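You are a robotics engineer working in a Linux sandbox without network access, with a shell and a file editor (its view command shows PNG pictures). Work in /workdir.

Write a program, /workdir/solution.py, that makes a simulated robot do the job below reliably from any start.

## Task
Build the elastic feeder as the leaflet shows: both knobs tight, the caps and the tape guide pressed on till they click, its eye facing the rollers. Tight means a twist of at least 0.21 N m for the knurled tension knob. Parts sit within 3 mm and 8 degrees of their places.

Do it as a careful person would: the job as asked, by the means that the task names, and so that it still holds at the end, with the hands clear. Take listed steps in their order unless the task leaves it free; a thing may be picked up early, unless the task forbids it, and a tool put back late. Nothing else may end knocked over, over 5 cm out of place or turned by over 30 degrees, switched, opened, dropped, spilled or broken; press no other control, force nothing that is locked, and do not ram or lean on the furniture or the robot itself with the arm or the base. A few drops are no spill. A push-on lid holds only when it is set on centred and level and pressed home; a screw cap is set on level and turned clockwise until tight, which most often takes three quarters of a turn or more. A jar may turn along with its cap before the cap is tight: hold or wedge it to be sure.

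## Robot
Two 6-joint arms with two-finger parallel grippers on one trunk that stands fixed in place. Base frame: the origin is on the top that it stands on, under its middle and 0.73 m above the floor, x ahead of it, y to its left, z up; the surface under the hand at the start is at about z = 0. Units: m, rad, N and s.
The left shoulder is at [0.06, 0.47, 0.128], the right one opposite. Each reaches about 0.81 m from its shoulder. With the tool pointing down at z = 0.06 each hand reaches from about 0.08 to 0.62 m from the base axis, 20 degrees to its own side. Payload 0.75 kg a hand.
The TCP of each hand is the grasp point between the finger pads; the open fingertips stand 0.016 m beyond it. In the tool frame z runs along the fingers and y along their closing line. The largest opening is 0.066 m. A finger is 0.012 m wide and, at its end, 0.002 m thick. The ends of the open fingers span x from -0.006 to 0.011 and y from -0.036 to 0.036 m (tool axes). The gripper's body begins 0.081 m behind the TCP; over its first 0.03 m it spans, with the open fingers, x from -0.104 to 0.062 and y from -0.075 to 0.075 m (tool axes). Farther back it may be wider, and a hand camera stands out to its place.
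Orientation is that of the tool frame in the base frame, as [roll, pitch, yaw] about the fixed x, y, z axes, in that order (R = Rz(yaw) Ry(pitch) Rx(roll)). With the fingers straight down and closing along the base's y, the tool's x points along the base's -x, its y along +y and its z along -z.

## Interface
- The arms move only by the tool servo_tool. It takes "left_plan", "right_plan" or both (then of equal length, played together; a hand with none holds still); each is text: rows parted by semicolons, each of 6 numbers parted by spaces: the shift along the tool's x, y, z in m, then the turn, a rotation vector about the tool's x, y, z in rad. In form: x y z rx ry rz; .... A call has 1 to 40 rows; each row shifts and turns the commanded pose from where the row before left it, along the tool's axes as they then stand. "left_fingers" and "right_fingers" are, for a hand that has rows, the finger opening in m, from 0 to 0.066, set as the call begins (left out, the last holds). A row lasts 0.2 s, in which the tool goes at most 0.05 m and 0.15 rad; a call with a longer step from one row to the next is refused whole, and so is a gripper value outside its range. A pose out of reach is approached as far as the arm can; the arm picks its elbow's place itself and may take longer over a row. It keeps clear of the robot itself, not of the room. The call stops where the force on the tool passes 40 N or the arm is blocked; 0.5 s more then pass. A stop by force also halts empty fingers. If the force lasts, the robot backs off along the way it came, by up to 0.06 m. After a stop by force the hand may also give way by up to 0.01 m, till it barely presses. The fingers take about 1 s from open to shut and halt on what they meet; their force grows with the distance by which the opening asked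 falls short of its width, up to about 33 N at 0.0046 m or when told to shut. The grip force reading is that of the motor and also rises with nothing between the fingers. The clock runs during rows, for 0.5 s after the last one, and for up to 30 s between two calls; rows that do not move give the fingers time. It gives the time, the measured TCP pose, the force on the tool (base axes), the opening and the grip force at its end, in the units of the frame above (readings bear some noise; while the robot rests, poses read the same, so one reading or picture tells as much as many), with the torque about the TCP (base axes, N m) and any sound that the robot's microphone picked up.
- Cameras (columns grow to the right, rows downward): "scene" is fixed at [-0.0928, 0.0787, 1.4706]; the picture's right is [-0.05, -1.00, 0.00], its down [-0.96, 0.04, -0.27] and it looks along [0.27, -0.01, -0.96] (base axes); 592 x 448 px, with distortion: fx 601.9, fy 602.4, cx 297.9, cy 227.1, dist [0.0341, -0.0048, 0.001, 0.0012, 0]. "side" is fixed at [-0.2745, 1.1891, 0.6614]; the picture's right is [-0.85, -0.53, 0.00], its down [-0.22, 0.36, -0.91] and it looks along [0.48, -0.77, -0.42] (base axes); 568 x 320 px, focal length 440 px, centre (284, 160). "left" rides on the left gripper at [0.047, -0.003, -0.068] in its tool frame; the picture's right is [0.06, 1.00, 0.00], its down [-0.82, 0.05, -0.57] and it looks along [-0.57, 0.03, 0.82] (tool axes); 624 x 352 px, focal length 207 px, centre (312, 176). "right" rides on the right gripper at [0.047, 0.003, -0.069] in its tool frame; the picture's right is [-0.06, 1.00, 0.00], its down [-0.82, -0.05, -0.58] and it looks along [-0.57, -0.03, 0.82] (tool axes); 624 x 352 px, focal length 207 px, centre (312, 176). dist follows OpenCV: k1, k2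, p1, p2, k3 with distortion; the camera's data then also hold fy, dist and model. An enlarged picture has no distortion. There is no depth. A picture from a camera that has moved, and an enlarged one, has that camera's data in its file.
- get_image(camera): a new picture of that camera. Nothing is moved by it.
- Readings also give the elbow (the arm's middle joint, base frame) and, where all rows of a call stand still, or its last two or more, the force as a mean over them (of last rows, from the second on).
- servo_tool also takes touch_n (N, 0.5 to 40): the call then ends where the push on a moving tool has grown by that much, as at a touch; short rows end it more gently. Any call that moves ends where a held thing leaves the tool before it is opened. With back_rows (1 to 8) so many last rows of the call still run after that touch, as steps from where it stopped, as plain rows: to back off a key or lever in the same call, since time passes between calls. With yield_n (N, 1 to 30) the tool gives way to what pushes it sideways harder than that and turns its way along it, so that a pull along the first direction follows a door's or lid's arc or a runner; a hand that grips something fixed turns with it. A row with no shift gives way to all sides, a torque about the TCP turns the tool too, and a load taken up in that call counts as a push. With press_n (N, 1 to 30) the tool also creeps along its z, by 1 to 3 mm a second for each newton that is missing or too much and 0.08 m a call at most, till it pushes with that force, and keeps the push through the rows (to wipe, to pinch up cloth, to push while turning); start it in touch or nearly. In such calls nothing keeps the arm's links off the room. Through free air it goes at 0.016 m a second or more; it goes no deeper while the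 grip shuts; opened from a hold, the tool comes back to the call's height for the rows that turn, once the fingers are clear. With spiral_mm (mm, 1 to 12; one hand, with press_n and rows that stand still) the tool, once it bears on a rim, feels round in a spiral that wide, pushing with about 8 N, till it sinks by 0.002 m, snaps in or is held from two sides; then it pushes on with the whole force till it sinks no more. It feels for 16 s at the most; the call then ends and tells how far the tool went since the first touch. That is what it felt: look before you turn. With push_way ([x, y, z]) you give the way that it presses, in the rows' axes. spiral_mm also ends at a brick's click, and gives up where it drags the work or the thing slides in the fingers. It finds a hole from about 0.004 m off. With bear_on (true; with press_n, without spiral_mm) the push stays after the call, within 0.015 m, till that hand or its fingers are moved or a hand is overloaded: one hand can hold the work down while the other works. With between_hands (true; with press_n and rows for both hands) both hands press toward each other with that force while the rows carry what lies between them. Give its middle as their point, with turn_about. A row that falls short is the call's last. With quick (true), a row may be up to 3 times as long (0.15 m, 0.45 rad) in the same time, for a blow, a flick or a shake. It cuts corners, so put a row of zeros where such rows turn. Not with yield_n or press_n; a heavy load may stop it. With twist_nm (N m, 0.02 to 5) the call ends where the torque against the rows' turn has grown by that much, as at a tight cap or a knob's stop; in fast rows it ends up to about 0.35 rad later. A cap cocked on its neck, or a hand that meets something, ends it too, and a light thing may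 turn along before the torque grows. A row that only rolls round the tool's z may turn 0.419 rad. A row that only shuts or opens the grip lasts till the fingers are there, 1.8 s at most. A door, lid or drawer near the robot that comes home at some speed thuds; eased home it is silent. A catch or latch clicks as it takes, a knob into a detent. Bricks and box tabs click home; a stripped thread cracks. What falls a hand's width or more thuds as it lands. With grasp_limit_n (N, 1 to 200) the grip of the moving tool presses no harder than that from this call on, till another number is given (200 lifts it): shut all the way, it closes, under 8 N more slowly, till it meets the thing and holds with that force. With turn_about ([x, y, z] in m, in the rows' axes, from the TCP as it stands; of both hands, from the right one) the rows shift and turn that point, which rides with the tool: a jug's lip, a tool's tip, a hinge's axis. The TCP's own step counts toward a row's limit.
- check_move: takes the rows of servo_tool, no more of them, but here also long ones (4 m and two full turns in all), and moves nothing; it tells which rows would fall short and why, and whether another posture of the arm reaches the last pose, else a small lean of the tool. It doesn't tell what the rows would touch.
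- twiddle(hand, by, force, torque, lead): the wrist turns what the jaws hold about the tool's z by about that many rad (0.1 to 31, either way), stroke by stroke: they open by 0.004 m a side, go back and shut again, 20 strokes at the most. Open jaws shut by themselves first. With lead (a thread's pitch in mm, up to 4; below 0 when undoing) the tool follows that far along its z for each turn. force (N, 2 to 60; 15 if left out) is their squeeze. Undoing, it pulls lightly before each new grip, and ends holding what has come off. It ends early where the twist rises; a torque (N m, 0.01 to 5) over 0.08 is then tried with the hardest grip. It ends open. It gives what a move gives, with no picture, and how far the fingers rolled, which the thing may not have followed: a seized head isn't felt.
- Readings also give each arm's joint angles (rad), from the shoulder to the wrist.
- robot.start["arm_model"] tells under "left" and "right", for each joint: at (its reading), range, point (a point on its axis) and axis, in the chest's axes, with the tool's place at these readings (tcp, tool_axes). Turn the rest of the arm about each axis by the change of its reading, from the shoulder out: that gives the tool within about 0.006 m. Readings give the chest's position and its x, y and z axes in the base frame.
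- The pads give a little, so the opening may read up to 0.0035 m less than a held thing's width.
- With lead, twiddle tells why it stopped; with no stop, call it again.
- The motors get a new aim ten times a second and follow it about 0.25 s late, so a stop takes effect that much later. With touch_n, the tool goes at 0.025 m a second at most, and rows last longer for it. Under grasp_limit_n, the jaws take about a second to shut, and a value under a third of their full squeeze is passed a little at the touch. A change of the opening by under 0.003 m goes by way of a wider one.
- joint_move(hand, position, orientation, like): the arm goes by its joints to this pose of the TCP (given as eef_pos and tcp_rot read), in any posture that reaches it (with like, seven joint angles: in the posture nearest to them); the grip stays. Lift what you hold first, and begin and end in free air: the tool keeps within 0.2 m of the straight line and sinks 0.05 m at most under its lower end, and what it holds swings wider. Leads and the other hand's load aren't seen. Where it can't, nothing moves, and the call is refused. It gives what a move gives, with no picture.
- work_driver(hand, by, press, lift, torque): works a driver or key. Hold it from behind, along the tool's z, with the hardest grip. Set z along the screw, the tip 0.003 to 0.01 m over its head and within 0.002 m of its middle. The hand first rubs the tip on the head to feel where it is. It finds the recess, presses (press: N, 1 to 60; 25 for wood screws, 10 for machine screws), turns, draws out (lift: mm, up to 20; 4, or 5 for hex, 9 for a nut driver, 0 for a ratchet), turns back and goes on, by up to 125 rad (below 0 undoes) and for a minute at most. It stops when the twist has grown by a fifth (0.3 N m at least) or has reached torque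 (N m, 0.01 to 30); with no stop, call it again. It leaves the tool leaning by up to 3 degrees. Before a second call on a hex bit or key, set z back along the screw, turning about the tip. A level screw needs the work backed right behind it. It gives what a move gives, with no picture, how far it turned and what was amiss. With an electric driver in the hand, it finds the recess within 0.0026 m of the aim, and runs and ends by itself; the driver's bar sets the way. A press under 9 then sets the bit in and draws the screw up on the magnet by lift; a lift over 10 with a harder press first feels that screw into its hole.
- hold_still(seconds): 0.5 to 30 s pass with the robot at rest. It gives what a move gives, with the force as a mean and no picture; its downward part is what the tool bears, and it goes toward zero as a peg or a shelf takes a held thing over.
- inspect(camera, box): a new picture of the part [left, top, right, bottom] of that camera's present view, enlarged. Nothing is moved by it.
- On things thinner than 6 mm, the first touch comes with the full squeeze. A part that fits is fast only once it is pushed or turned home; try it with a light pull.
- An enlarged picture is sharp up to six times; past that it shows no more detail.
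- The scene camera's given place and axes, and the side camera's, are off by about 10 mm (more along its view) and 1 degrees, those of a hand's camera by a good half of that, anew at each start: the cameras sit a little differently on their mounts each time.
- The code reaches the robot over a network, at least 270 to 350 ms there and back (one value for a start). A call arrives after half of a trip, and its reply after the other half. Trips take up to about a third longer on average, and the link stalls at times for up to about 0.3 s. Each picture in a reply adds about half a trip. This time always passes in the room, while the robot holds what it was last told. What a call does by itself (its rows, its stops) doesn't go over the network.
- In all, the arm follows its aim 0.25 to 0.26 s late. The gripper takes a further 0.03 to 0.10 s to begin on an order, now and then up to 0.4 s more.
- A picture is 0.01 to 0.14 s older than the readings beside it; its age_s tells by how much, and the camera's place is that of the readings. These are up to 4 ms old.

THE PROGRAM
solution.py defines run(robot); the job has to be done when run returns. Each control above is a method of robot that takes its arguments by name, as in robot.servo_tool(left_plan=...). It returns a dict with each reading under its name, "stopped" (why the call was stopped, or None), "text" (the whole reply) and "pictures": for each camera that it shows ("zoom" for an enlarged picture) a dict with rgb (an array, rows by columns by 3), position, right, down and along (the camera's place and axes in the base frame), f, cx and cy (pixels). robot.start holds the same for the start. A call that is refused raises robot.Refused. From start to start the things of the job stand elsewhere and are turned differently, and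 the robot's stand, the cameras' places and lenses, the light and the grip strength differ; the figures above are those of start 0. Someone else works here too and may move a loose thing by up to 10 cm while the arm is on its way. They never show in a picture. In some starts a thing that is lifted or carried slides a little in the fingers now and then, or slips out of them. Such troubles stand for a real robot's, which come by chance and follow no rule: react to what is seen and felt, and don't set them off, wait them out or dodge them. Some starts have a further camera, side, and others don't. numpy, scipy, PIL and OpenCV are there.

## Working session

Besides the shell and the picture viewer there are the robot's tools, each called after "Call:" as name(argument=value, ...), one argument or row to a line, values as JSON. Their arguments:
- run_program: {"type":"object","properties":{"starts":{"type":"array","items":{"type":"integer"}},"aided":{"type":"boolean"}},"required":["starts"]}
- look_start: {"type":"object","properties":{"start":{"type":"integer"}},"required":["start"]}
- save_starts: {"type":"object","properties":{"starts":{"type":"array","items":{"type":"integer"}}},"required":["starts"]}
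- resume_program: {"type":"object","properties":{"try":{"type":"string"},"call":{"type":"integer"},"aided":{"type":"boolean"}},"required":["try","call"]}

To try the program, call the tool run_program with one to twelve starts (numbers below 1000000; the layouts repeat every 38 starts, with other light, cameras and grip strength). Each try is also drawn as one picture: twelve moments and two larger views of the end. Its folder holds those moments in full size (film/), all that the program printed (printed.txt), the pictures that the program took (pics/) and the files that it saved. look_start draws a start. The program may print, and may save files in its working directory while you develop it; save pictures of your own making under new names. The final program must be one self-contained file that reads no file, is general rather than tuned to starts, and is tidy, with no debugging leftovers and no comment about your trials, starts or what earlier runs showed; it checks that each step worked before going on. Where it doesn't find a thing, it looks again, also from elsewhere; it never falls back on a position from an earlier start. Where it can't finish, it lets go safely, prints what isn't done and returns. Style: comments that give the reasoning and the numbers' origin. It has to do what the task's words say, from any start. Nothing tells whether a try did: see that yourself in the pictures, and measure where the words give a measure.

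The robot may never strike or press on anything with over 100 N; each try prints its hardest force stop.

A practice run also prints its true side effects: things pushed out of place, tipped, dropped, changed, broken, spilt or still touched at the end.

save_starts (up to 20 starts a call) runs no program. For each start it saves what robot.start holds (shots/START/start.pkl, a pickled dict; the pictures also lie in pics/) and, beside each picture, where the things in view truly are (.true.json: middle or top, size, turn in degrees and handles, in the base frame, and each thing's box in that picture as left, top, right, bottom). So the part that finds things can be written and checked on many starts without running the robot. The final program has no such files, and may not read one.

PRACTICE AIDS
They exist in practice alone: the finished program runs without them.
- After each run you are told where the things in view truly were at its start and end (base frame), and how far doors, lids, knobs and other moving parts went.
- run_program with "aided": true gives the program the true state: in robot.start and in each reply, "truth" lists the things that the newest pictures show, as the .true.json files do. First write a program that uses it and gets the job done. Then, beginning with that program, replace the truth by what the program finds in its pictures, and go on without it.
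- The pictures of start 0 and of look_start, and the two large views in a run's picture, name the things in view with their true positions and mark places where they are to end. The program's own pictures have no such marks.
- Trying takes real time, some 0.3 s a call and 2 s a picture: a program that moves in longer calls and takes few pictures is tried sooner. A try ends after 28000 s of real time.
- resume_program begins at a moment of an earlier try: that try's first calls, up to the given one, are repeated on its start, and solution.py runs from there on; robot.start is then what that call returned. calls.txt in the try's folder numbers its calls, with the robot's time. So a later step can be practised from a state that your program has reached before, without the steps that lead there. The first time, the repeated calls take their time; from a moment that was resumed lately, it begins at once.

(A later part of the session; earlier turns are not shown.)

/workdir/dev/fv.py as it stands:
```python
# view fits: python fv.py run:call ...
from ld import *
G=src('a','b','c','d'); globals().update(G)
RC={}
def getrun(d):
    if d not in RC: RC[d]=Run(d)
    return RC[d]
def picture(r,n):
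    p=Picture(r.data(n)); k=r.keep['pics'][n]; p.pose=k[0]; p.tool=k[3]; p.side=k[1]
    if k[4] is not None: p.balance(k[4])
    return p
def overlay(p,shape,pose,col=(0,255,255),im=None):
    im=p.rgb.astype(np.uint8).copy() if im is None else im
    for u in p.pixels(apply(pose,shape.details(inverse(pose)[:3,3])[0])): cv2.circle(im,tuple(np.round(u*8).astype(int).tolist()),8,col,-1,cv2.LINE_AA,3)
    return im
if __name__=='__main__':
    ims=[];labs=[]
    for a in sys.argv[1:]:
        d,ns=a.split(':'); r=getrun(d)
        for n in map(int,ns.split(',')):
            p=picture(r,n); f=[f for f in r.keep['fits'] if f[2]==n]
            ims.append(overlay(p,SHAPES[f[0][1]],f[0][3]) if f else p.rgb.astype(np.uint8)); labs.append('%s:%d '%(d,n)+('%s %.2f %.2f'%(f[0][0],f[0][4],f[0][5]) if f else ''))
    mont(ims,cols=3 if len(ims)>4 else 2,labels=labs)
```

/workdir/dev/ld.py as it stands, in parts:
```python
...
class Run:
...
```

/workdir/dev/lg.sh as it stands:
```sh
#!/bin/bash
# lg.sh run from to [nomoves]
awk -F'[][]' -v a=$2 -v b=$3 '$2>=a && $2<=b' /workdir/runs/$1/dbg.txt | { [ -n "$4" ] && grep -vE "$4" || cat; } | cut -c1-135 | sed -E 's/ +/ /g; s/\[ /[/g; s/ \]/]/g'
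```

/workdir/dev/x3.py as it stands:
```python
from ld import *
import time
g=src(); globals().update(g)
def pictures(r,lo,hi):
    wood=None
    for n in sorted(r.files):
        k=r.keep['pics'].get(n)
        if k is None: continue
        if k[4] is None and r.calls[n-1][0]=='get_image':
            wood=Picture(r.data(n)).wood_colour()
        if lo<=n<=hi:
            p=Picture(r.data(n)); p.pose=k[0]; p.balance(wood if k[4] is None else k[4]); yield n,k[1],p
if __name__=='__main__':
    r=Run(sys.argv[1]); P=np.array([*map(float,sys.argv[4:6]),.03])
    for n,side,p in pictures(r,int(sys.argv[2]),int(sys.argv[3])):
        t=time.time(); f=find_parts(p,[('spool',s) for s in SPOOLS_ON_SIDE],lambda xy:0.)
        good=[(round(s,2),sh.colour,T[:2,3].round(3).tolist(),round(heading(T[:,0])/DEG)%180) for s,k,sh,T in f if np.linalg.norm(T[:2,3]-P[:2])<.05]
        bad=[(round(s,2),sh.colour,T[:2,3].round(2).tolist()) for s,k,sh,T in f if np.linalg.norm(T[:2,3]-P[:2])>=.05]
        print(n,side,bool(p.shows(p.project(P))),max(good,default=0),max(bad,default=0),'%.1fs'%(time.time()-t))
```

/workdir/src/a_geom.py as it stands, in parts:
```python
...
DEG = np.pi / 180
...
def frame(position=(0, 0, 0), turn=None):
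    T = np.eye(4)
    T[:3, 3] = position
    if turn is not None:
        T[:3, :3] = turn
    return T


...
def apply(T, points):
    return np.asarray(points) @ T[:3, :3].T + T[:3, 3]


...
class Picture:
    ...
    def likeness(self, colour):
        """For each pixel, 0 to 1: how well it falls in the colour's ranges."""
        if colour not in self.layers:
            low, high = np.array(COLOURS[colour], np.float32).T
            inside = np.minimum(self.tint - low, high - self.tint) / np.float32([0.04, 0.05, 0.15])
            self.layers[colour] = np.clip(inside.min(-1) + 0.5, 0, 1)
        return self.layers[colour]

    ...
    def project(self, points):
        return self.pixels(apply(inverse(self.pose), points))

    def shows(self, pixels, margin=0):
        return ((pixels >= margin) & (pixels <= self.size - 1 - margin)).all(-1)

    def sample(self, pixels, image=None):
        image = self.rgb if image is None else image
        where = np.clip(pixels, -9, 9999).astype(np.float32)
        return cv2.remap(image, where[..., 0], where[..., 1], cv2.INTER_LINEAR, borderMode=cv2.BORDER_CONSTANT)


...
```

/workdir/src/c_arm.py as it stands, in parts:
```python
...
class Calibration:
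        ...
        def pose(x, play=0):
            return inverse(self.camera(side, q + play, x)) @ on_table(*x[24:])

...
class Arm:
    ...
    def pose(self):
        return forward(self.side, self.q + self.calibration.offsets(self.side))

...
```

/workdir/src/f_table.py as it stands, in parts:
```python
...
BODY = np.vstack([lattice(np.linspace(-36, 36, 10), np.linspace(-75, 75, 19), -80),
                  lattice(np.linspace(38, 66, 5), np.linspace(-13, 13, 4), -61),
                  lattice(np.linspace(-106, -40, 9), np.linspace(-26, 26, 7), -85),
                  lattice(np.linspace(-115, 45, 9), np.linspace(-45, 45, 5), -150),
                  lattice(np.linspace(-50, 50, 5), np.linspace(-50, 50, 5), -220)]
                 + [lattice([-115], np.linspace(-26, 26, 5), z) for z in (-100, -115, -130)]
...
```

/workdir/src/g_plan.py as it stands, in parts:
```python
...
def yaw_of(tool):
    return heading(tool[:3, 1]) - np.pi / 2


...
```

View /tmp/a.png

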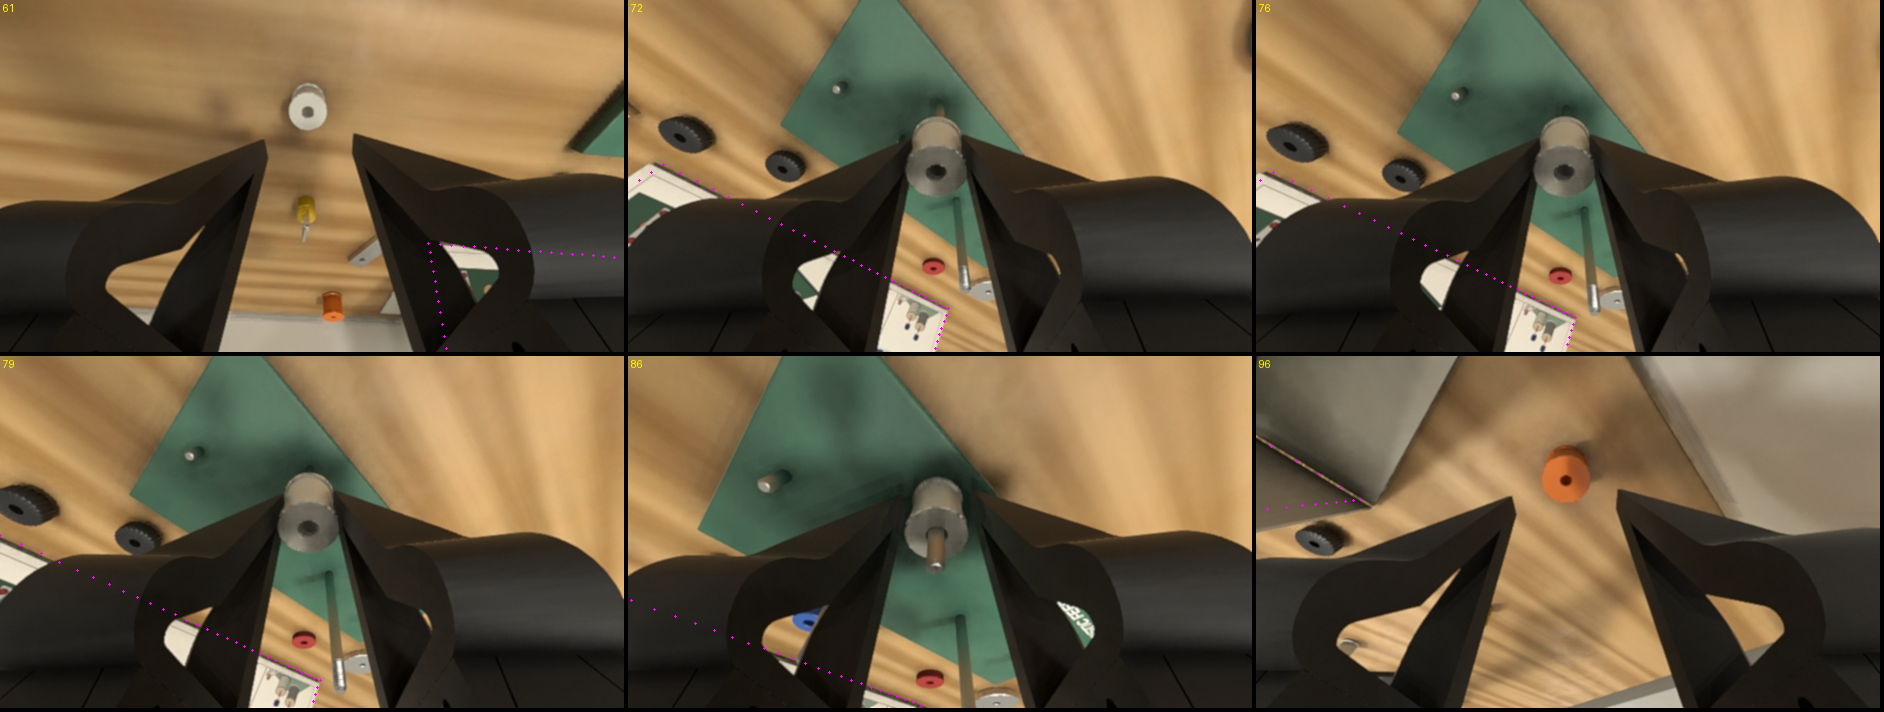

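View /workdir/runs/038_start315/film.png

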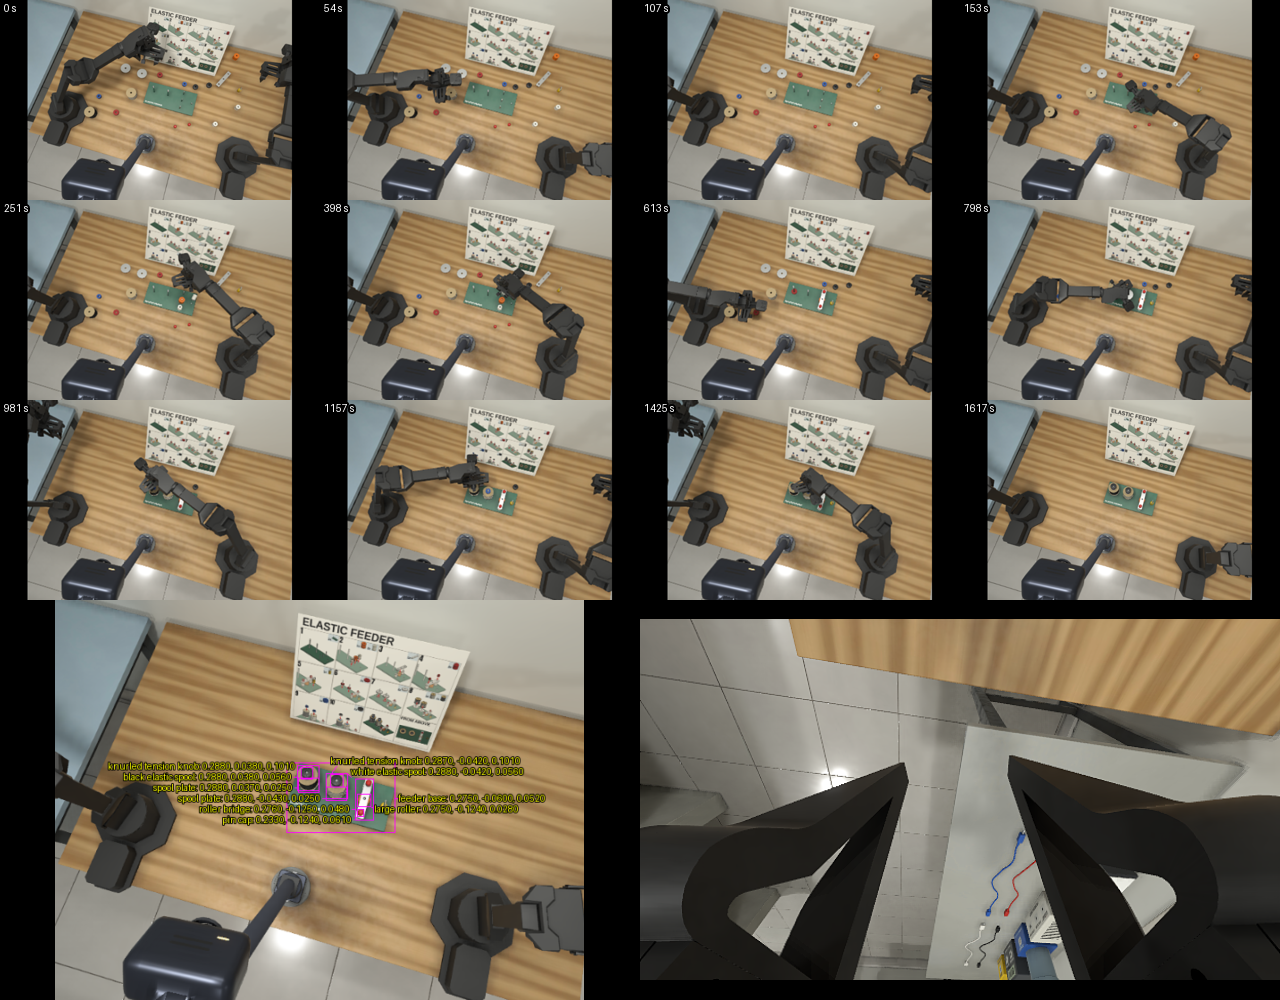

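```bash
cd /workdir/dev; cat > x7.py <<'E'
from x3 import *
from scipy.spatial.transform import Rotation as R
from multiprocessing import Pool
def one(d):
    r=Run(d)
    if not r.keep.get('steps'): return ''
    L=r.keep['steps'][0][6]
    ps=[p for n,side,p in pictures(r,0,60) if side is None and r.calls[n-1][0]=='get_image']
    p=ps[-1]
    xs=np.arange(.4,1.0,.005); out=[]
    for ys in (np.arange(-.6,-.35,.01),np.arange(.35,.6,.01)):
        pts=np.array([[(x,y,0) for y in ys] for x in xs])
        at=p.project(pts); w=p.sample(at,p.likeness('wood')).mean(1); sh=p.shows(at).mean(1)
        k=np.argmax(np.cumsum(w-.5)); out.append('%.3f%s'%(xs[k],'' if sh[min(k+3,len(xs)-1)]>.5 else '?'))
    far=0
    for c in r.calls:
        if isinstance(c[2],dict) and 'left_eef_pos' in c[2]:
            for s in ('left','right'):
                T=frame(c[2][s+'_eef_pos'],R.from_euler('xyz',c[2][s+'_tcp_rot']).as_matrix()); far=max(far,apply(T,BODY)[:,0].max())
    loose=max(l[1][0,3] for l in r.keep['steps'][0][5])
    return '%s leaf %.2f edge %s part %.3f handfar %.3f'%(os.path.basename(d),L[0,3] if L is not None else 0,out,loose,far)
ds=[d for p in ('031','032','033','037','038') for d in sorted(glob.glob('/workdir/runs/%s_start*'%p)) if os.path.exists(d+'/log.pkl')]
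with Pool(4) as P:
    for s in P.map(one,ds): print(s)
E
python x7.py
```

```text
multiprocessing.pool.RemoteTraceback: 
"""
Traceback (most recent call last):
  File "/workdir/dev/x7.py", line 9, in one
    p=ps[-1]
      ~~^^^^
IndexError: list index out of range
"""

The above exception was the direct cause of the following exception:

Traceback (most recent call last):
  File "/workdir/dev/x7.py", line 24, in <module>
    for s in P.map(one,ds): print(s)
             ~~~~~^^^^^^^^
IndexError: list index out of range
```

```bash
cd /workdir/dev; sed -i "s/    p=ps\[-1\]/    if not ps: return d+' none'\n    p=ps[-1]/" x7.py; python x7.py
```

```text
/workdir/runs/031_start22 none
/workdir/runs/031_start60 none
/workdir/runs/032_start152 none
/workdir/runs/032_start153 none
/workdir/runs/032_start154 none
/workdir/runs/032_start155 none
/workdir/runs/032_start156 none
/workdir/runs/032_start157 none
/workdir/runs/032_start159 none
/workdir/runs/032_start160 none
/workdir/runs/032_start60 none
/workdir/runs/032_start98 none
/workdir/runs/033_start195 none
/workdir/runs/033_start196 none
/workdir/runs/033_start199 none
/workdir/runs/033_start200 none
/workdir/runs/033_start201 none
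/workdir/runs/033_start203 none
/workdir/runs/033_start204 none
/workdir/runs/033_start206 none
/workdir/runs/033_start208 none
/workdir/runs/033_start215 none
037_start303 leaf 0.53 edge ['0.715', '0.725?'] part 0.594 handfar 0.681
037_start304 leaf 0.52 edge ['0.760?', '0.750'] part 0.627 handfar 0.718
037_start305 leaf 0.53 edge ['0.700', '0.690'] part 0.531 handfar 0.650
037_start306 leaf 0.53 edge ['0.615?', '0.740'] part 0.580 handfar 0.704
037_start307 leaf 0.52 edge ['0.650?', '0.670?'] part 0.525 handfar 0.620
037_start308 leaf 0.53 edge ['0.655?', '0.600?'] part 0.497 handfar 0.626
037_start309 leaf 0.51 edge ['0.730', '0.725'] part 0.589 handfar 0.666
037_start310 leaf 0.53 edge ['0.720', '0.725'] part 0.605 handfar 0.686
037_start311 leaf 0.49 edge ['0.635?', '0.665?'] part 0.553 handfar 0.667
037_start312 leaf 0.42 edge ['0.655', '0.635'] part 0.436 handfar 0.520
037_start313 leaf 0.52 edge ['0.685?', '0.725'] part 0.482 handfar 0.619
037_start314 leaf 0.47 edge ['0.700', '0.565?'] part 0.521 handfar 0.613
038_start315 leaf 0.47 edge ['0.740', '0.730'] part 0.618 handfar 0.701
038_start316 leaf 0.52 edge ['0.710?', '0.725'] part 0.610 handfar 0.689
038_start319 leaf 0.52 edge ['0.535?', '0.745'] part 0.450 handfar 0.609
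038_start321 leaf 0.50 edge ['0.735', '0.595?'] part 0.552 handfar 0.687
038_start323 leaf 0.52 edge ['0.745', '0.705?'] part 0.638 handfar 0.704
038_start324 leaf 0.47 edge ['0.545?', '0.680'] part 0.520 handfar 0.642
038_start325 leaf 0.45 edge ['0.700', '0.665'] part 0.482 handfar 0.611
038_start326 leaf 0.48 edge ['0.690', '0.690'] part 0.534 handfar 0.669
038_start327 leaf 0.52 edge ['0.745', '0.530?'] part 0.616 handfar 0.682
038_start330 leaf 0.52 edge ['0.640', '0.645?'] part 0.582 handfar 0.706
038_start331 leaf 0.50 edge ['0.710', '0.705'] part 0.600 handfar 0.727
038_start335 leaf 0.52 edge ['0.745', '0.745'] part 0.535 handfar 0.664
```

```bash
cd /workdir/dev; cat > x8.py <<'E'
from x3 import *
from scipy.spatial.transform import Rotation as R
r=Run('038_start315'); L=r.keep['steps'][0][6]
n,s,p=next(pictures(r,96,96))
for px in ((372,4),(464,160),(120,146),(200,4),(0,72)):
    d=p.pose[:3,:3]@np.r_[(np.array(px)-p.centre)/p.focal,1]; print(px,p.pose[:3,3]-d*p.pose[2,3]/d[2])
for n in (89,90,91,92,93,94,95,99):
    c=r.calls[n-1][2]; T=frame(c['right_eef_pos'],R.from_euler('xyz',c['right_tcp_rot']).as_matrix())
    B=apply(T,BODY)
    print(n,T[:3,3],'yaw',round(yaw_of(T)/DEG),'z',T[:3,2],'max',B.max(0),c['right_force'],c['right_torque'],(c['stopped'] or '')[:330])
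E
python x8.py; ./lg.sh 038_start319 262 282 | cut -c1-190
```

```text
(372, 4) [ 0.6847 -0.3418  0.    ]
(464, 160) [ 0.6831 -0.4862  0.    ]
(120, 146) [ 0.477  -0.2728  0.    ]
(200, 4) [ 0.6113 -0.272   0.    ]
(0, 72) [ 0.4773 -0.1948  0.    ]
89 [ 0.5987 -0.3496  0.1694] yaw 4 z [ 0.1322  0.0244 -0.9909] max [ 0.701  -0.2744  0.3949] [-3.9, -0.6, 5.9] [0.11, -1.57, -0.16] stopped in row 40 (right hand): the force on the tool passed its limit at 40 N (the readings are from after the stop); the commanded pose is now the measured one
90 [ 0.5971 -0.35    0.1651] yaw 4 z [ 0.1204  0.0216 -0.9925] max [ 0.7009 -0.2743  0.3902] [-12.6, -1.7, -1.3] [0.02, -0.99, -0.06] 
91 [ 0.5959 -0.3487  0.1665] yaw 4 z [ 0.1133  0.0253 -0.9932] max [ 0.7004 -0.2735  0.3916] [-14.8, -2.2, -6.5] [0.07, -0.74, -0.11] 
92 [ 0.5911 -0.3479  0.1708] yaw 4 z [ 0.07    0.0179 -0.9974] max [ 0.7002 -0.2723  0.3945] [0.1, 0.3, 5.7] [0.13, -0.91, -0.04] stopped in row 3 (right hand): the force on the tool passed its limit at 40 N (the readings are from after the stop); the commanded pose is now the measured one
93 [ 0.5911 -0.3476  0.1707] yaw 4 z [ 0.0757  0.0205 -0.9969] max [ 0.6997 -0.2721  0.3946] [8.1, 2.3, 2.5] [-0.02, 0.07, 0.0] 
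94 [ 0.6233 -0.3672  0.1271] yaw -126 z [ 0.0681  0.0371 -0.997 ] max [ 0.6995 -0.297   0.3516] [-2.7, -0.5, -0.6] [0.05, -0.03, -0.02] 
95 [ 0.6216 -0.3596  0.091 ] yaw -126 z [ 0.0247  0.0315 -0.9992] max [ 0.7015 -0.289   0.3129] [1.7, 0.1, 0.7] [-0.05, 0.1, 0.0] 
99 [ 0.6192 -0.3621  0.0558] yaw -126 z [ 0.0305  0.0322 -0.999 ] max [ 0.6985 -0.2913  0.2781] [0.9, 0.2, 1.3] [-0.02, 0.09, 0.03] 
[262] . r 0 [448. -290. 24.] err [-0.1 -0. 5.3] F [-4. -4. 22.] w 38.0 t [-1. 1. -3. 1.] 
[263] . r 0 [449. -290. 25.] err [0.2 0.1 11.] F [-8. -7. 28.] w 38.1 t [-1. 1. -3. 1.] 
[264] . r 2 [445. -292. 28.] err [-3.1 -1.3 -4.1] F [-1. 0. -2.] w 38.3 t [-1. 1. -3. 1.] 
[264] SETBACK the fingers don't get down round the bridge
[265] . r 10 [447. -289. 165.] err [-1.5 1. -4.8] F [-1. 0. -2.] w 38.3 t [-1. 1. -3. 1.] 
[265] == the bridge on the middle pin right cost 6.2 via [0.15 0.] [0.425 -0.312] tilt 0.26 lean 0.0
[266] . r 37 [423. -321. 91.] err [-1.1 0.6 -4.1] F [1. 1. -1.] w 38.3 t [-1. 1. -3. 1.] 
[267] . r 0 [421. -315. 84.] err [-0. 0.4 0.3] F [1. 0. 2.] w 38.3 t [-1. 1. -3. 1.] 
[269] measure bridge [0.1 0.2] yaw -46 z 0.9 0.92
[270] . r 0 [428. -315. 45.] err [0.6 1. 0.6] F [1. 1. 2.] w 38.3 t [-0. 1. -3. 0.] 
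[271] . r 0 [427. -310. 32.] err [1.7 0.7 -0.1] F [0. 0. 2.] w 38.3 t [-0. 1. -3. 0.] 
[272] measure bridge [1.2 0.1] yaw -47 z 1.9 0.9
[273] . r 0 [427. -310. 24.] err [0.4 0.9 3.4] F [-6. -4. 17.] w 38.2 t [-0. 1. -3. 0.] 
[274] . r 0 [427. -310. 24.] err [0.6 1. 6.9] F [-10. -8. 26.] w 38.2 t [-0. 1. -3. 0.] 
[275] . r 5 [425. -307. 24.] err [-1.3 4.2 6.8] F [-13. -7. 28.] w 24.2 t [-0. 1. -3. 0.] stopped in row 1 (right hand): the
[276] . r 5 [424. -307. 23.] err [-0.9 -0.5 -0.2] F [0. -0. -0.] w 38.4 t [-0. 1. -3. 0.] 
[276] SETBACK the fingers missed the bridge
[277] . r 10 [424. -306. 172.] err [-0.5 0.4 2.3] F [-0. -0. -2.] w 38.4 t [-0. 1. -3. 0.] 
[278] . r 0 [424. -306. 173.] err [-0.6 0.7 2.9] F [1. 1. 0.] w 38.4 t [-0. 1. -3. 0.] 
[278] == the bridge on the middle pin right cost 6.7 via [0.15 0.] [0.43 -0.307] tilt 0.00 lean 0.0
[279] . r 38 [403. -339. 92.] err [-1.2 -0.2 -2.7] F [-1. 1. -3.] w 38.4 t [-0. 1. -3. 0.] 
[280] . r 0 [402. -333. 83.] err [-0.1 0.2 -0.3] F [0. -0. 2.] w 38.4 t [-0. 1. -3. 0.] 
[282] measure bridge [-0.9 -0.6] yaw -45 z 1.7 0.91
```

```bash
cd /workdir/dev; grep leaflet ../runs/038_start319/dbg.txt; ./lg.sh 038_start319 208 262 | cut -c1-150 | grep -v "^\[[0-9]*\] \. r [1-9]"; python fv.py 038_start319:268,269,272,281
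```

```text
[49] leaflet [0.52 0.09]
[208] load bridge [3.7 -0.1 21.8] moved [-2.8 0.1 0.2] [0.1 -0. 0.7] 0.89
[209] SETBACK the bridge slipped out
[211] . r 0 [384. -258. 172.] err [1.6 0.1 1.8] F [4. 2. 1.] w 0.1 t [-1. -0. -2. -2.] 
[214] . r 0 [299. -314. 221.] err [-0.3 -1.3 1.1] F [-0. -1. 2.] w 65.7 t [-1. -0. -2. -2.] 
[215] new bridge [0.421 -0.311] 0.86 []
[215] == the bridge on the middle pin right cost 4.7 via [0.15 0.] [0.421 -0.311] tilt 0.00 lean 0.0
[217] . r 0 [423. -310. 83.] err [0.4 -0.7 -0.4] F [1. 1. 1.] w 38.3 t [-1. -0. -3. -2.] 
[220] leans bridge [0.91] []
[220] measure bridge [-0.2 -0.2] yaw -46 z 0.7 0.91
[221] . r 0 [428. -316. 43.] err [0.3 0.3 -0.5] F [1. -0. 1.] w 38.3 t [-0. 1. -3. 3.] 
[222] . r 0 [426. -311. 31.] err [0.6 -0. -0.3] F [1. 0. 2.] w 38.3 t [-0. 1. -3. 3.] 
[223] measure bridge [0.4 -0.3] yaw -46 z 1.8 0.9
[224] . r 0 [427. -311. 24.] err [0.7 0.5 4.3] F [-5. -2. 20.] w 38.3 t [-0. 1. -3. 3.] 
[225] . r 0 [427. -311. 24.] err [0.6 0.4 8.4] F [-7. -3. 27.] w 38.9 t [-0. 1. -3. 3.] 
[227] . r 0 [427. -317. 40.] err [-1.8 -0.2 -5.] F [0. 1. -2.] w 38.2 t [-0. 1. -3. 3.] 
[228] . r 0 [426. -311. 32.] err [0.2 -0.2 -0.5] F [1. -0. 2.] w 38.2 t [-0. 1. -3. 3.] 
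[229] measure bridge [0.1 0.2] yaw -46 z 2.0 0.91
[230] . r 0 [427. -311. 24.] err [0.5 0. 3.9] F [-3. -2. 19.] w 38.1 t [-0. 1. -2. 3.] 
[231] . r 0 [426. -311. 24.] err [0.3 -0.1 7.8] F [-7. -5. 26.] w 38.2 t [-0. 1. -2. 3.] 
[233] . r 0 [428. -317. 41.] err [-0.9 -0.1 -4.2] F [0. 0. -3.] w 38.3 t [-0. 1. -2. 3.] 
[234] . r 0 [426. -311. 33.] err [0.4 0.1 0.1] F [1. 0. 2.] w 38.3 t [-0. 1. -2. 3.] 
[235] measure bridge [-0.1 -0.1] yaw -46 z 2.0 0.9
[236] . r 0 [426. -311. 24.] err [0.4 0.4 4.1] F [-3. -2. 18.] w 38.4 t [-0. 1. -2. 3.] 
[237] . r 0 [427. -311. 24.] err [0.5 0.2 8.1] F [-6. -6. 26.] w 37.9 t [-0. 1. -2. 3.] 
[238] SETBACK the fingers don't get down round the bridge
[239] == the bridge on the middle pin right cost 6.2 via [0.15 0.] [0.425 -0.312] tilt 0.00 lean 0.0
[241] . r 0 [448. -291. 84.] err [0.7 -0.6 0.5] F [2. 0. 2.] w 37.9 t [-0. 1. -2. 3.] 
[243] measure bridge [-0.5 0.6] yaw -46 z 0.3 0.91
[244] . r 0 [450. -295. 43.] err [0.1 0.2 -0.1] F [2. -0. 1.] w 37.9 t [-1. 0. -3. 5.] 
[245] . r 0 [448. -291. 30.] err [0.9 -1.1 -1.3] F [1. -0. 1.] w 37.9 t [-1. 0. -3. 5.] 
[246] measure bridge [1.2 -0.6] yaw -46 z 1.3 0.86
[247] . r 0 [449. -296. 41.] err [-1.7 -0.3 -3.6] F [-1. 0. -2.] w 37.9 t [-1. 1. -2. 1.] 
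[248] . r 0 [448. -290. 33.] err [-0.4 -0. 0.5] F [1. 0. 2.] w 37.9 t [-1. 1. -2. 1.] 
[249] measure bridge [-0.5 0.1] yaw -46 z 1.1 0.86
[250] . r 0 [448. -290. 24.] err [0.4 0.3 5.3] F [-3. -3. 20.] w 38.1 t [-1. 1. -2. 1.] 
[251] . r 0 [448. -290. 25.] err [0.4 0.2 10.8] F [-7. -6. 28.] w 38.5 t [-1. 1. -2. 1.] 
[253] . r 0 [449. -295. 41.] err [-1.6 0.3 -3.6] F [-0. -1. -2.] w 38.0 t [-1. 1. -2. 1.] 
[254] . r 0 [448. -290. 32.] err [-0.1 -0.1 -0.] F [1. 0. 0.] w 38.0 t [-1. 1. -2. 1.] 
[255] measure bridge [0.3 0.1] yaw -46 z 0.9 0.85
[256] . r 0 [448. -290. 24.] err [0.1 0.7 5.5] F [-4. -3. 21.] w 38.0 t [-1. 1. -2. 1.] 
[257] . r 0 [448. -290. 24.] err [-0.1 0.6 10.7] F [-8. -6. 29.] w 38.1 t [-1. 1. -2. 1.] 
[259] . r 0 [450. -296. 40.] err [-1.2 -0.1 -3.6] F [-1. -0. -2.] w 37.9 t [-1. 1. -2. 1.] 
[260] . r 0 [448. -290. 33.] err [-0.1 -0.1 0.7] F [1. 1. 2.] w 37.9 t [-1. 1. -2. 1.] 
[261] measure bridge [-0. -0.] yaw -46 z 0.9 0.85
[262] . r 0 [448. -290. 24.] err [-0.1 -0. 5.3] F [-4. -4. 22.] w 38.0 t [-1. 1. -3. 1.] 
```

View /tmp/a.png

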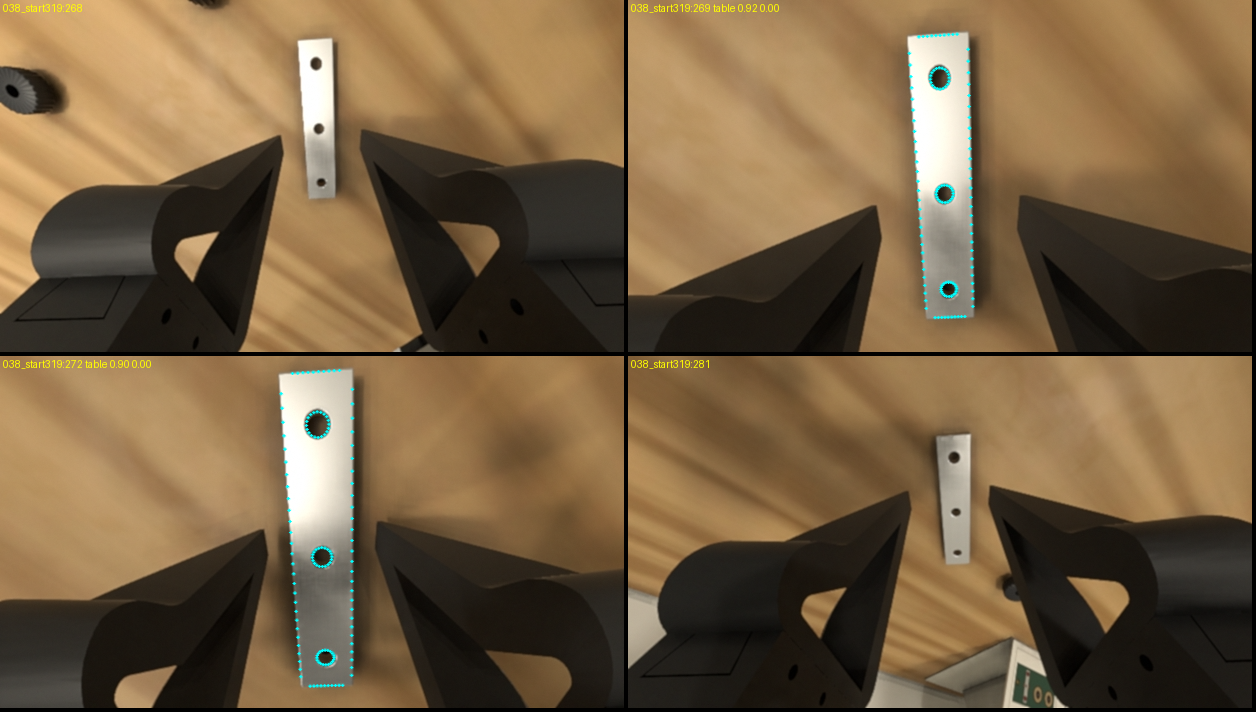

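```bash
cd /workdir/dev; ./lg.sh 038_start319 725 765 | cut -c1-150 | grep -v "^\[[0-9]*\] \. [lr] [1-9]"; ./lg.sh 038_start319 895 990 | cut -c1-150 | grep  "==\|SETB\|measure\|leans\|load"
```

```text
[727] base left surprise 1.0 [206.4 183.4 -16.3] [0.2 -0. 0.3 -0.1 0. 0.]
[728] on pin collar [0.4 -0. -0.1] yaw 0.0 0.65
[729] DONE the collar on the inner spindle
[729] == the knob on the outer spindle right cost 4.5 via [0.23 0.04] [0.312 -0.139] tilt 0.00 lean 0.0
[731] . l 0 [329. 500. 301.] err [-1.4 0.1 0.7] F [0. -0. 2.] w 33.9 t [-1. 1. -3. -1.] 
[733] . r 0 [314. -139. 83.] err [1.5 0.4 -0.7] F [0. 0. 2.] w 46.1 t [0. 0. -3. 3.] 
[735] measure knob [-0.1 -0.2] yaw 0 z 0.3 0.52
[736] . r 0 [315. -142. 49.] err [-0.5 0.5 0.2] F [0. 0. 1.] w 46.1 t [-1. 0. -2. -1.] 
[737] . r 0 [312. -139. 37.] err [0.6 -0.5 0.1] F [-1. 0. 1.] w 46.1 t [-1. 0. -2. -1.] 
[738] measure knob [1.1 0.4] yaw 0 z -0.0 0.51
[739] . r 0 [313. -138. 23.] err [0.4 0.3 4.1] F [-2. -4. 19.] w 45.8 t [-1. 0. -3. -1.] 
[740] . r 0 [312. -138. 23.] err [0.3 0.5 8.4] F [-5. -7. 24.] w 45.8 t [-1. 0. -3. -1.] 
[742] . r 0 [316. -143. 45.] err [-0.9 -1. -4.2] F [0. -0. -2.] w 46.0 t [-1. 0. -3. -1.] 
[743] . r 0 [313. -138. 37.] err [0.5 -0.2 0.2] F [2. 0. 2.] w 46.0 t [-1. 0. -3. -1.] 
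[744] measure knob [-0.2 -0.3] yaw 0 z 0.1 0.5
[745] . r 0 [312. -138. 23.] err [0.1 0.2 3.9] F [-2. -4. 20.] w 45.8 t [-1. 0. -3. -1.] 
[746] . r 0 [312. -138. 23.] err [0.1 0.1 7.8] F [-5. -6. 25.] w 45.8 t [-1. 0. -3. -1.] 
[748] . r 0 [312. -137. 23.] err [0.3 0.9 3.6] F [-1. -1. 19.] w 46.2 t [-1. 0. -3. -1.] 
[749] . r 0 [313. -137. 23.] err [0.6 1. 7.5] F [-3. -4. 24.] w 46.2 t [-1. 0. -3. -1.] 
[750] SETBACK the fingers don't get down round the knob
[751] == the knob on the outer spindle right cost 4.6 via [0.23 0.04] [0.312 -0.138] tilt 0.00 lean 0.0
[753] . r 0 [313. -139. 84.] err [0.6 -0.3 0.1] F [0. 0. 2.] w 46.2 t [-1. 0. -3. -1.] 
[755] measure knob [0.7 -0.2] yaw 0 z 0.4 0.56
[756] . r 0 [317. -143. 49.] err [-0.4 -0.1 -0.2] F [1. 0. 1.] w 46.2 t [-1. 1. -3. 2.] 
[757] . r 0 [313. -139. 37.] err [0.6 0.2 -0.7] F [2. 0. 1.] w 46.2 t [-1. 1. -3. 2.] 
[758] measure knob [0.5 -0.3] yaw 0 z 0.7 0.54
[759] . r 0 [313. -139. 23.] err [-0.3 0.6 3.4] F [-2. -2. 19.] w 46.5 t [-1. 1. -2. 2.] 
[760] . r 0 [313. -139. 23.] err [-0.2 0.6 6.8] F [-4. -6. 24.] w 46.8 t [-1. 1. -2. 2.] 
[762] load knob [1. 0. 22.7] moved [-1.7 0.9 -0.5] [0. 0.2 0.] 0.67
[764] . r 0 [192. -74. 201.] err [0.1 -0.3 0.5] F [1. 0. 1.] w 27.8 t [-1. 1. -2. 2.] 
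[896] == the knob on the inner spindle right cost 4.5 via [0.23 0.04] [0.449 -0.2] tilt 0.00 lean 0.0
[905] measure knob [-0.2 -0.4] yaw 0 z 1.3 0.51
[908] measure knob [1.5 -0.1] yaw 0 z 0.8 0.45
[911] measure knob [-0. 0.2] yaw 0 z 0.9 0.45
[917] measure knob [0. 0.] yaw 0 z 1.0 0.46
[923] measure knob [0.2 -0.2] yaw 0 z 0.4 0.45
[926] SETBACK the fingers don't get down round the knob
[927] == the knob on the inner spindle right cost 4.6 via [0.23 0.04] [0.448 -0.198] tilt 0.00 lean 0.0
[931] measure knob [-0.1 -0.4] yaw 0 z 2.0 0.54
[934] measure knob [0.6 0.2] yaw 0 z 1.5 0.42
[940] measure knob [0.4 -0.3] yaw 0 z 1.9 0.52
[946] SETBACK the fingers don't get down round the knob
[947] == the knob on the inner spindle right cost 4.6 via [0.23 0.04] [0.448 -0.199] tilt 0.00 lean 0.0
[951] measure knob [0. 0.1] yaw 0 z 0.5 0.5
[954] measure knob [0.6 0.] yaw 0 z 1.6 0.46
[960] measure knob [-0.2 0.1] yaw 0 z 1.2 0.45
[966] measure knob [-0.1 -0.] yaw 0 z 1.5 0.45
[969] SETBACK the fingers don't get down round the knob
[970] == the knob on the inner spindle right cost 4.6 via [0.23 0.04] [0.446 -0.197] tilt 0.00 lean 0.0
[974] measure knob [0.6 -0.7] yaw 0 z 2.1 0.56
[977] measure knob [0.7 -0.1] yaw 0 z 2.2 0.56
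[981] load knob [1.3 -0.2 22.6] moved [-0.4 0.2 -0.3] [0. -0.1 -0.] 0.58
[987] load knob [1.5 -0.2 23.7] moved [-0.1 -0.1 -1.1] [-0.2 0.1 0.] 0.53
```

```bash
cd /workdir; sed -n 1,330p src/c_arm.py | grep -v "#D"
```

```text
# ---------------------------------------------------------------- self-calibration

# Each joint's gear has about this much play, which no calibration removes.
PLAY = np.array([0.12, 0.06, 0.06, 0.12, 0.12, 0.13]) * DEG


class Calibration:
    """A Kalman filter over both arms' joint offsets, both hand cameras' mounts and the base's place.

    The readings are off by degrees, but by a steady angle in each joint, and every look at the base
    tells where the camera truly is.
    """
    START = {"left": 0, "right": 12}

    def __init__(self):
        arm = np.r_[np.array([1.5, 1.2, 1.2, 4, 2.5, 3]) * DEG, [7 * MM] * 3, [0.6 * DEG] * 3]
        self.x = np.zeros(27)
        self.covariance = np.diag(np.r_[arm, arm, 1, 1, 1] ** 2)
        self.given_mount = {}

    def offsets(self, side, x=None):
        return (self.x if x is None else x)[self.START[side]:][:6]

    def mount(self, side, x=None):
        return self.given_mount[side] @ small((self.x if x is None else x)[self.START[side] + 6:][:6])

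    def camera(self, side, q, x=None):
        return forward(side, q + self.offsets(side, x)) @ self.mount(side, x)

    @property
    def base(self):
        return on_table(*self.x[24:])

    def place_base(self, place, spread):
        """Forgets where the base was and takes it to be at place (x, y, yaw), give or take spread."""
        self.x[24:] = place
        self.covariance[24:], self.covariance[:, 24:] = 0, 0
        self.loosen_base(spread)

    def loosen_base(self, spread):
        self.covariance[24:, 24:] += np.diag(np.array([spread, spread, spread / BASE_HALF[0]]) ** 2)

    def expect_base(self, side, q):
        """The base's pose in this camera, its slope against the state, and the covariance from play."""
        def pose(x, play=0):
            return inverse(self.camera(side, q + play, x)) @ on_table(*x[24:])

        guess = pose(self.x)
        H = slope(lambda x: six_of(inverse(guess) @ pose(x)), self.x)
        G = H[:, self.START[side]:][:, :6] * PLAY
        return guess, H, G @ G.T + np.diag([0.1 * MM] * 3 + [0.02 * DEG] * 3) ** 2

    def update(self, miss, H, noise):
        gain = self.covariance @ H.T @ np.linalg.inv(H @ self.covariance @ H.T + noise)
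        self.x = self.x + gain @ miss
        self.covariance = self.covariance - gain @ H @ self.covariance
        self.covariance = (self.covariance + self.covariance.T) / 2

    def see_base(self, side, q, picture, reach):
        """Learns from a picture of the base; returns where this camera sees it, or None."""
        guess, H, play = self.expect_base(side, q)
        expected = H @ self.covariance @ H.T + play
        fit = fit_base(picture, guess, expected + np.diag([2 * MM, 2 * MM, 0, 0, 0, 0.5 * DEG]) ** 2, reach)
        if fit is None:
            return None
        pose, information, prior = fit
        # The fit leans on the guess; taking that pull out again leaves what the picture alone says.
        alone = np.linalg.inv(information + prior * 1e-3)
        step = six_of(inverse(guess) @ pose)
        miss = step + alone @ prior @ step
        surprise = miss @ np.linalg.solve(expected + alone, miss)
        if surprise > 25:
            # Far more than chance gives for six numbers: the base, which is loose, has moved.
            self.loosen_base(5 * MM)
        self.update(miss, H, alone + play)
        return pose


# ---------------------------------------------------------------- moving an arm

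def friction_lag(q, direction):
    """How far each joint's reading stays from its command after a move in the given directions (+1, -1).

    The shoulder's and elbow's friction grows with the weight that they hold up, and they sag.
    """
    elbow_arm = FOREARM * np.sin(q[1] + q[2])
    shoulder_arm = 0.306 * np.sin(q[1] + 0.2) + elbow_arm
    rising = np.array([-0.0024, 0.005, 0.0, -0.002, -0.002, -0.0037])
    falling = np.array([0.0024, 0.008 + 0.078 * shoulder_arm, 0.042 * elbow_arm, 0.002, 0.002, 0.0037])
    return np.where(direction > 0, rising, falling)


# A joint is only turned back for more than this, since crossing its friction costs some accuracy.
WORTH_TURNING = np.array([1, 3, 2, 0.3, 0.3, 0.3]) / 1000
# The joints' stiffness in N m per rad, from pressing on the base and on a tight knob.
STIFFNESS = np.array([61, 320, 280, 111, 53, 15])


class Arm:
    """Moves one arm in true poses: it allows for the readings' offsets and for the joints' friction.

    aim: the joint readings wanted. command: the robot's commanded pose, which the rows shift.
    trim: what this arm has been found to need on top of that (outward, sideways, up, roll).
    """

    def __init__(self, robot, side, calibration):
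        self.robot, self.side, self.calibration = robot, side, calibration
        self.lens = Picture(robot.get_image(camera=side)["pictures"][side])
        start = forward(side, self.counted(robot.start["arm_model"][side]["at"]))
        calibration.given_mount[side] = inverse(start) @ self.lens.pose
        self.sounds, self.woods = [], []
        self.direction, self.trim = np.ones(6), np.zeros(4)
        self.take(robot.start)
        self.lose_track()
        # What the hand holds, and the tool's pose in that part's frame.
        self.load, self.grip = None, None

    def counted(self, angles):
        """The third reading stands for no joint, and the left arm counts its waist and rolls the other way."""
        return np.delete(angles, 2) * ([-1, 1, 1, -1, 1, -1] if self.side == "left" else 1)

    def take(self, reply):
        self.reply, self.width = reply, reply[self.side + "_grip_width"]
        read = frame(reply[self.side + "_eef_pos"], Rotation.from_euler("xyz", reply[self.side + "_tcp_rot"]).as_matrix())
        # Pose and joints are about equally noisy, 0.3 mm at the hand.
        self.q = (joints_for(self.side, read) + self.counted(reply[self.side + "_joint angles"])) / 2
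        self.sounds += re.findall("snap|pop", str(reply.get("heard")))
        self.hitch = reply.get("stopped") or "out of reach" in reply["text"] and "a pose was out of reach"

    def lose_track(self):
        """After a hitch the robot commands about the measured pose, but may have backed off by a centimetre."""
        self.aim = self.farthest = self.q
        self.command, self.lost, self.landed = self.command_for(self.q), True, False

    @property
    def pose(self):
        return forward(self.side, self.q + self.calibration.offsets(self.side))

    @property
    def aimed_pose(self):
        return forward(self.side, self.aim + self.calibration.offsets(self.side))

    @property
    def twist(self):
        """The torque against a clockwise turn. It is the wrist motor's own, so it has little friction in it."""
        return -forward(self.side, self.q)[:3, 2] @ self.reply[self.side + "_torque"]

    @property
    def tip(self):
        """The point that matters, in the tool frame: the foot of a held part, else the TCP."""
        return inverse(self.grip)[:3, 3] if self.load else np.zeros(3)

    @property
    def give(self):
        """How far the joints' softness lets the tip shift sideways for each newton that pushes it up."""
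        levers = slope(lambda q: apply(forward(self.side, q), self.tip), self.q)
        return levers / STIFFNESS @ levers[2] * [1, 1, 0]

    def holds(self, part):
        # The pads give, and a waist is narrower than the rim.
        return -6 * MM < self.width - 2 * part.shape.radius < 2 * MM

    def readings_at(self, pose):
        return joints_for(self.side, pose) - self.calibration.offsets(self.side)

    def readings_near(self, pose):
        """The readings at pose or, if that is out of reach, at a pose close to it."""
        q = joints_for(self.side, pose, LEAST_BEND) - self.calibration.offsets(self.side)
        return np.clip(q, JOINT_LOW - 0.04, JOINT_HIGH + 0.04)

    def reaches(self, pose):
        q = self.readings_at(pose)
        return bool((q > JOINT_LOW).all() and (q < JOINT_HIGH).all())

    def command_for(self, aim):
        """The pose to command so that the joints come to rest at these readings."""
        command = forward(self.side, aim - friction_lag(aim, self.direction) + np.r_[np.zeros(5), self.trim[3]])
        return shifted(command, about_z(aim[0]) @ self.trim[:3])

    def path_through(self, poses, step, start=None):
        """Joint readings along straight lines through the poses; the wrist rolls the way that its range allows."""
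        path, offsets = [self.aim if start is None else start], self.calibration.offsets(self.side)
        for pose in poses:
            first, last = path[-1], self.readings_near(pose)
            origin = forward(self.side, first + offsets)[:3, 3]
            count = int(max(np.linalg.norm(pose[:3, 3] - origin) / step, abs(last - first).max() / 0.11)) + 1
            for share in np.arange(1, count + 1) / count:
                between = forward(self.side, first + (last - first) * share + offsets)
                between[:3, 3] = origin + (pose[:3, 3] - origin) * share
                path.append(self.readings_near(between))
        return path[1:]

    def aim_at(self, aim):
        """Makes these readings the aim and notes which joints turn back for them; returns the pose to command."""
        onward = (aim - self.farthest) * self.direction
        self.aim, self.farthest, self.landed = aim, np.where((onward > 0) | (onward < -WORTH_TURNING), aim, self.farthest), False
        self.direction = np.where(onward < -WORTH_TURNING, -self.direction, self.direction)
        return self.command_for(aim)

    def follow(self, path, fingers=None, rest=0, **options):
        """Plays a path of joint readings, each commanded ahead by its friction."""
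        self.play([row for aim in path for row in self.rows_to(self.aim_at(aim))] + [np.zeros(6)] * rest, fingers, **options)

    def rows_to(self, command):
        step = six_of(inverse(self.command) @ command)
        count = int(max(np.linalg.norm(step[:3]) / 0.049, np.linalg.norm(step[3:]) / 0.149)) + 1
        if abs(step[:5]).max() < 2e-5:
            # A row that only rolls may be longer.
            step[:5], count = 0, int(abs(step[5]) / 0.41) + 1
        self.command = command
        return [np.r_[turn_by(step[3:] * k / count).T @ step[:3], step[3:]] / count for k in range(count)]

    def play(self, rows, fingers=None, **options):
        if fingers is not None:
            options[self.side + "_fingers"] = float(np.clip(fingers, 0, 0.066))
        for first in range(0, len(rows), 40):
            plan = "; ".join(" ".join("%.6f" % v for v in row) for row in rows[first:first + 40])
            self.take(self.robot.servo_tool(**{self.side + "_plan": plan}, **options))
            if self.hitch:
                return self.lose_track()

    def go(self, pose, step, **options):
        self.follow(self.path_through([pose], step), **options)

    def set_fingers(self, opening):
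        """Opens or shuts on the spot; five still rows give the fingers their second."""
        self.play([np.zeros(6)] * 5, opening)

    def push(self, force):
        """Leans on what is under the hand. Each joint aims past by its share, so no force goes sideways."""
        lever = slope(lambda q: forward(self.side, q + self.calibration.offsets(self.side))[2, 3:], self.aim)[0]
        rows = [self.rows_to(self.command_for(self.aim - share * force * lever / STIFFNESS)) for share in (0.6, 0.8, 1)]
        self.play(sum(rows, []) + [np.zeros(6)] * 3)

    def ease(self):
        """Takes a push off by aiming at the height reached, with no joint turning back: that could pull."""
        self.farthest = self.readings_at(shifted(self.aimed_pose, UP * (self.pose - self.aimed_pose)[2, 3]))
        self.follow([self.farthest], rest=1)

    def miss(self, pose):
        """What the tip lacks to be where pose has it, in the trim's terms."""
        shift = apply(pose, self.tip) - apply(self.pose, self.tip)
        return np.r_[about_z(-self.aim[0]) @ shift, turn_of(inverse(self.pose) @ pose)[2]]

    def lower(self, pose):
        """A pose under the present one, leant about the tip by up to 2 degrees if that keeps the shoulder from turning back.

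        A stretched arm sinks by its elbow while its shoulder lifts, and a lifting shoulder gives way to any push.
        """
        pivot = frame(apply(pose, self.tip), about_z(self.aim[0]))

        def leant(angle):
            return pivot @ frame(turn=about_y(angle)) @ inverse(pivot) @ pose

        shoulder = self.readings_at(pose)[1]
        if shoulder >= self.aim[1]:
            return pose
        return leant(np.clip(0.01 * (self.aim[1] - shoulder) / (self.readings_at(leant(0.01))[1] - shoulder), -2 * DEG, 2 * DEG))

    def land(self, pose, way=(), fingers=None):
        """Comes to pose from above and from one side, always alike: then the hand stops within 0.3 mm of where
        it stopped before, while small corrections on the spot get lost in the joints' friction and play."""
        above = joints_for(self.side, shifted(pose, about_z(heading(pose[:3, 3] - SHOULDER[self.side])) @ [0, -6 * MM, 12 * MM]))
        # The shoulder has to come from above even where the elbow alone would do.
        above[1] = min(above[1], joints_for(self.side, pose)[1] - 0.01)
        above = forward(self.side, above)
        if way:
            self.follow(self.path_through([*way, above], 0.03), fingers, rest=1)
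        else:
            self.jump(above)
        if not self.hitch:
            self.jump(pose)
        self.landed = not self.hitch
        # The shoulder sinks while it waits, so the height is learnt at once.
        self.trim[2] = np.clip(self.trim[2] + 0.8 * self.landed * self.miss(self.aimed_pose)[2], -0.012, 0.012)

    def settle(self, pose, within):
        """Unless the hand is within that much of pose, lands there, mending the last miss; returns whether it moved."""
        outward, sideways, up, roll = self.miss(pose)
        # The roll counts as a length on the bridge.
        if np.linalg.norm([outward, sideways, roll * 0.03]) < within and abs(up) < 2.5 * MM \
                and np.linalg.norm(turn_of(inverse(self.pose) @ pose)) < 2 * DEG:
            return False
        self.trim = np.clip(self.trim + self.landed * self.miss(self.aimed_pose) * [0.9, 0.9, 0, 0.9], -0.02, 0.02)
        self.land(pose)
        return True

    def rise(self, by):
        self.go(shifted(self.aimed_pose, UP * by), step=0.015)

    def jump(self, pose):
        """Goes by the joints to pose, which over a few centimetres is straight enough.

        Rows each leave a little error in the robot's commanded pose; this sets it exactly.
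        """
        command = self.aim_at(self.readings_near(pose))
        like = np.insert(self.counted(np.insert(joints_for(self.side, command), 2, 0)), 2, 0)
        try:
            self.take(self.robot.joint_move(hand=self.side, position=command[:3, 3].tolist(), like=like.tolist(),
                                            orientation=Rotation.from_matrix(command[:3, :3]).as_euler("xyz").tolist()))
        except self.robot.Refused:
            # Rows get as near as the arm can.
            return self.play(self.rows_to(command))
        self.command, self.lost = command, False
        if self.hitch:
            self.lose_track()

    def look(self, box=None):
        """A picture from this hand (box: a part of it, enlarged) with the camera's calibrated pose."""
        if box is None:
            reply = self.robot.get_image(camera=self.side)
        else:
            reply = self.robot.inspect(camera=self.side, box=[int(v) for v in box])
        picture = Picture(reply["pictures"][self.side if box is None else "zoom"])
        # The arm creeps on after a move, so the joints are taken from the picture's own pose.
        self.q = joints_for(self.side, picture.pose @ inverse(self.calibration.given_mount[self.side]))
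        picture.pose = self.calibration.camera(self.side, self.q)
        wood = picture.wood_colour() if box is None else None
        if wood is not None:
            self.woods.append(wood)
        picture.balance(np.median(self.woods, 0) if self.woods else np.log(picture.rgb.mean((0, 1)) + 5))
        return picture

    def zoom_on(self, shape, pose, slack):
```

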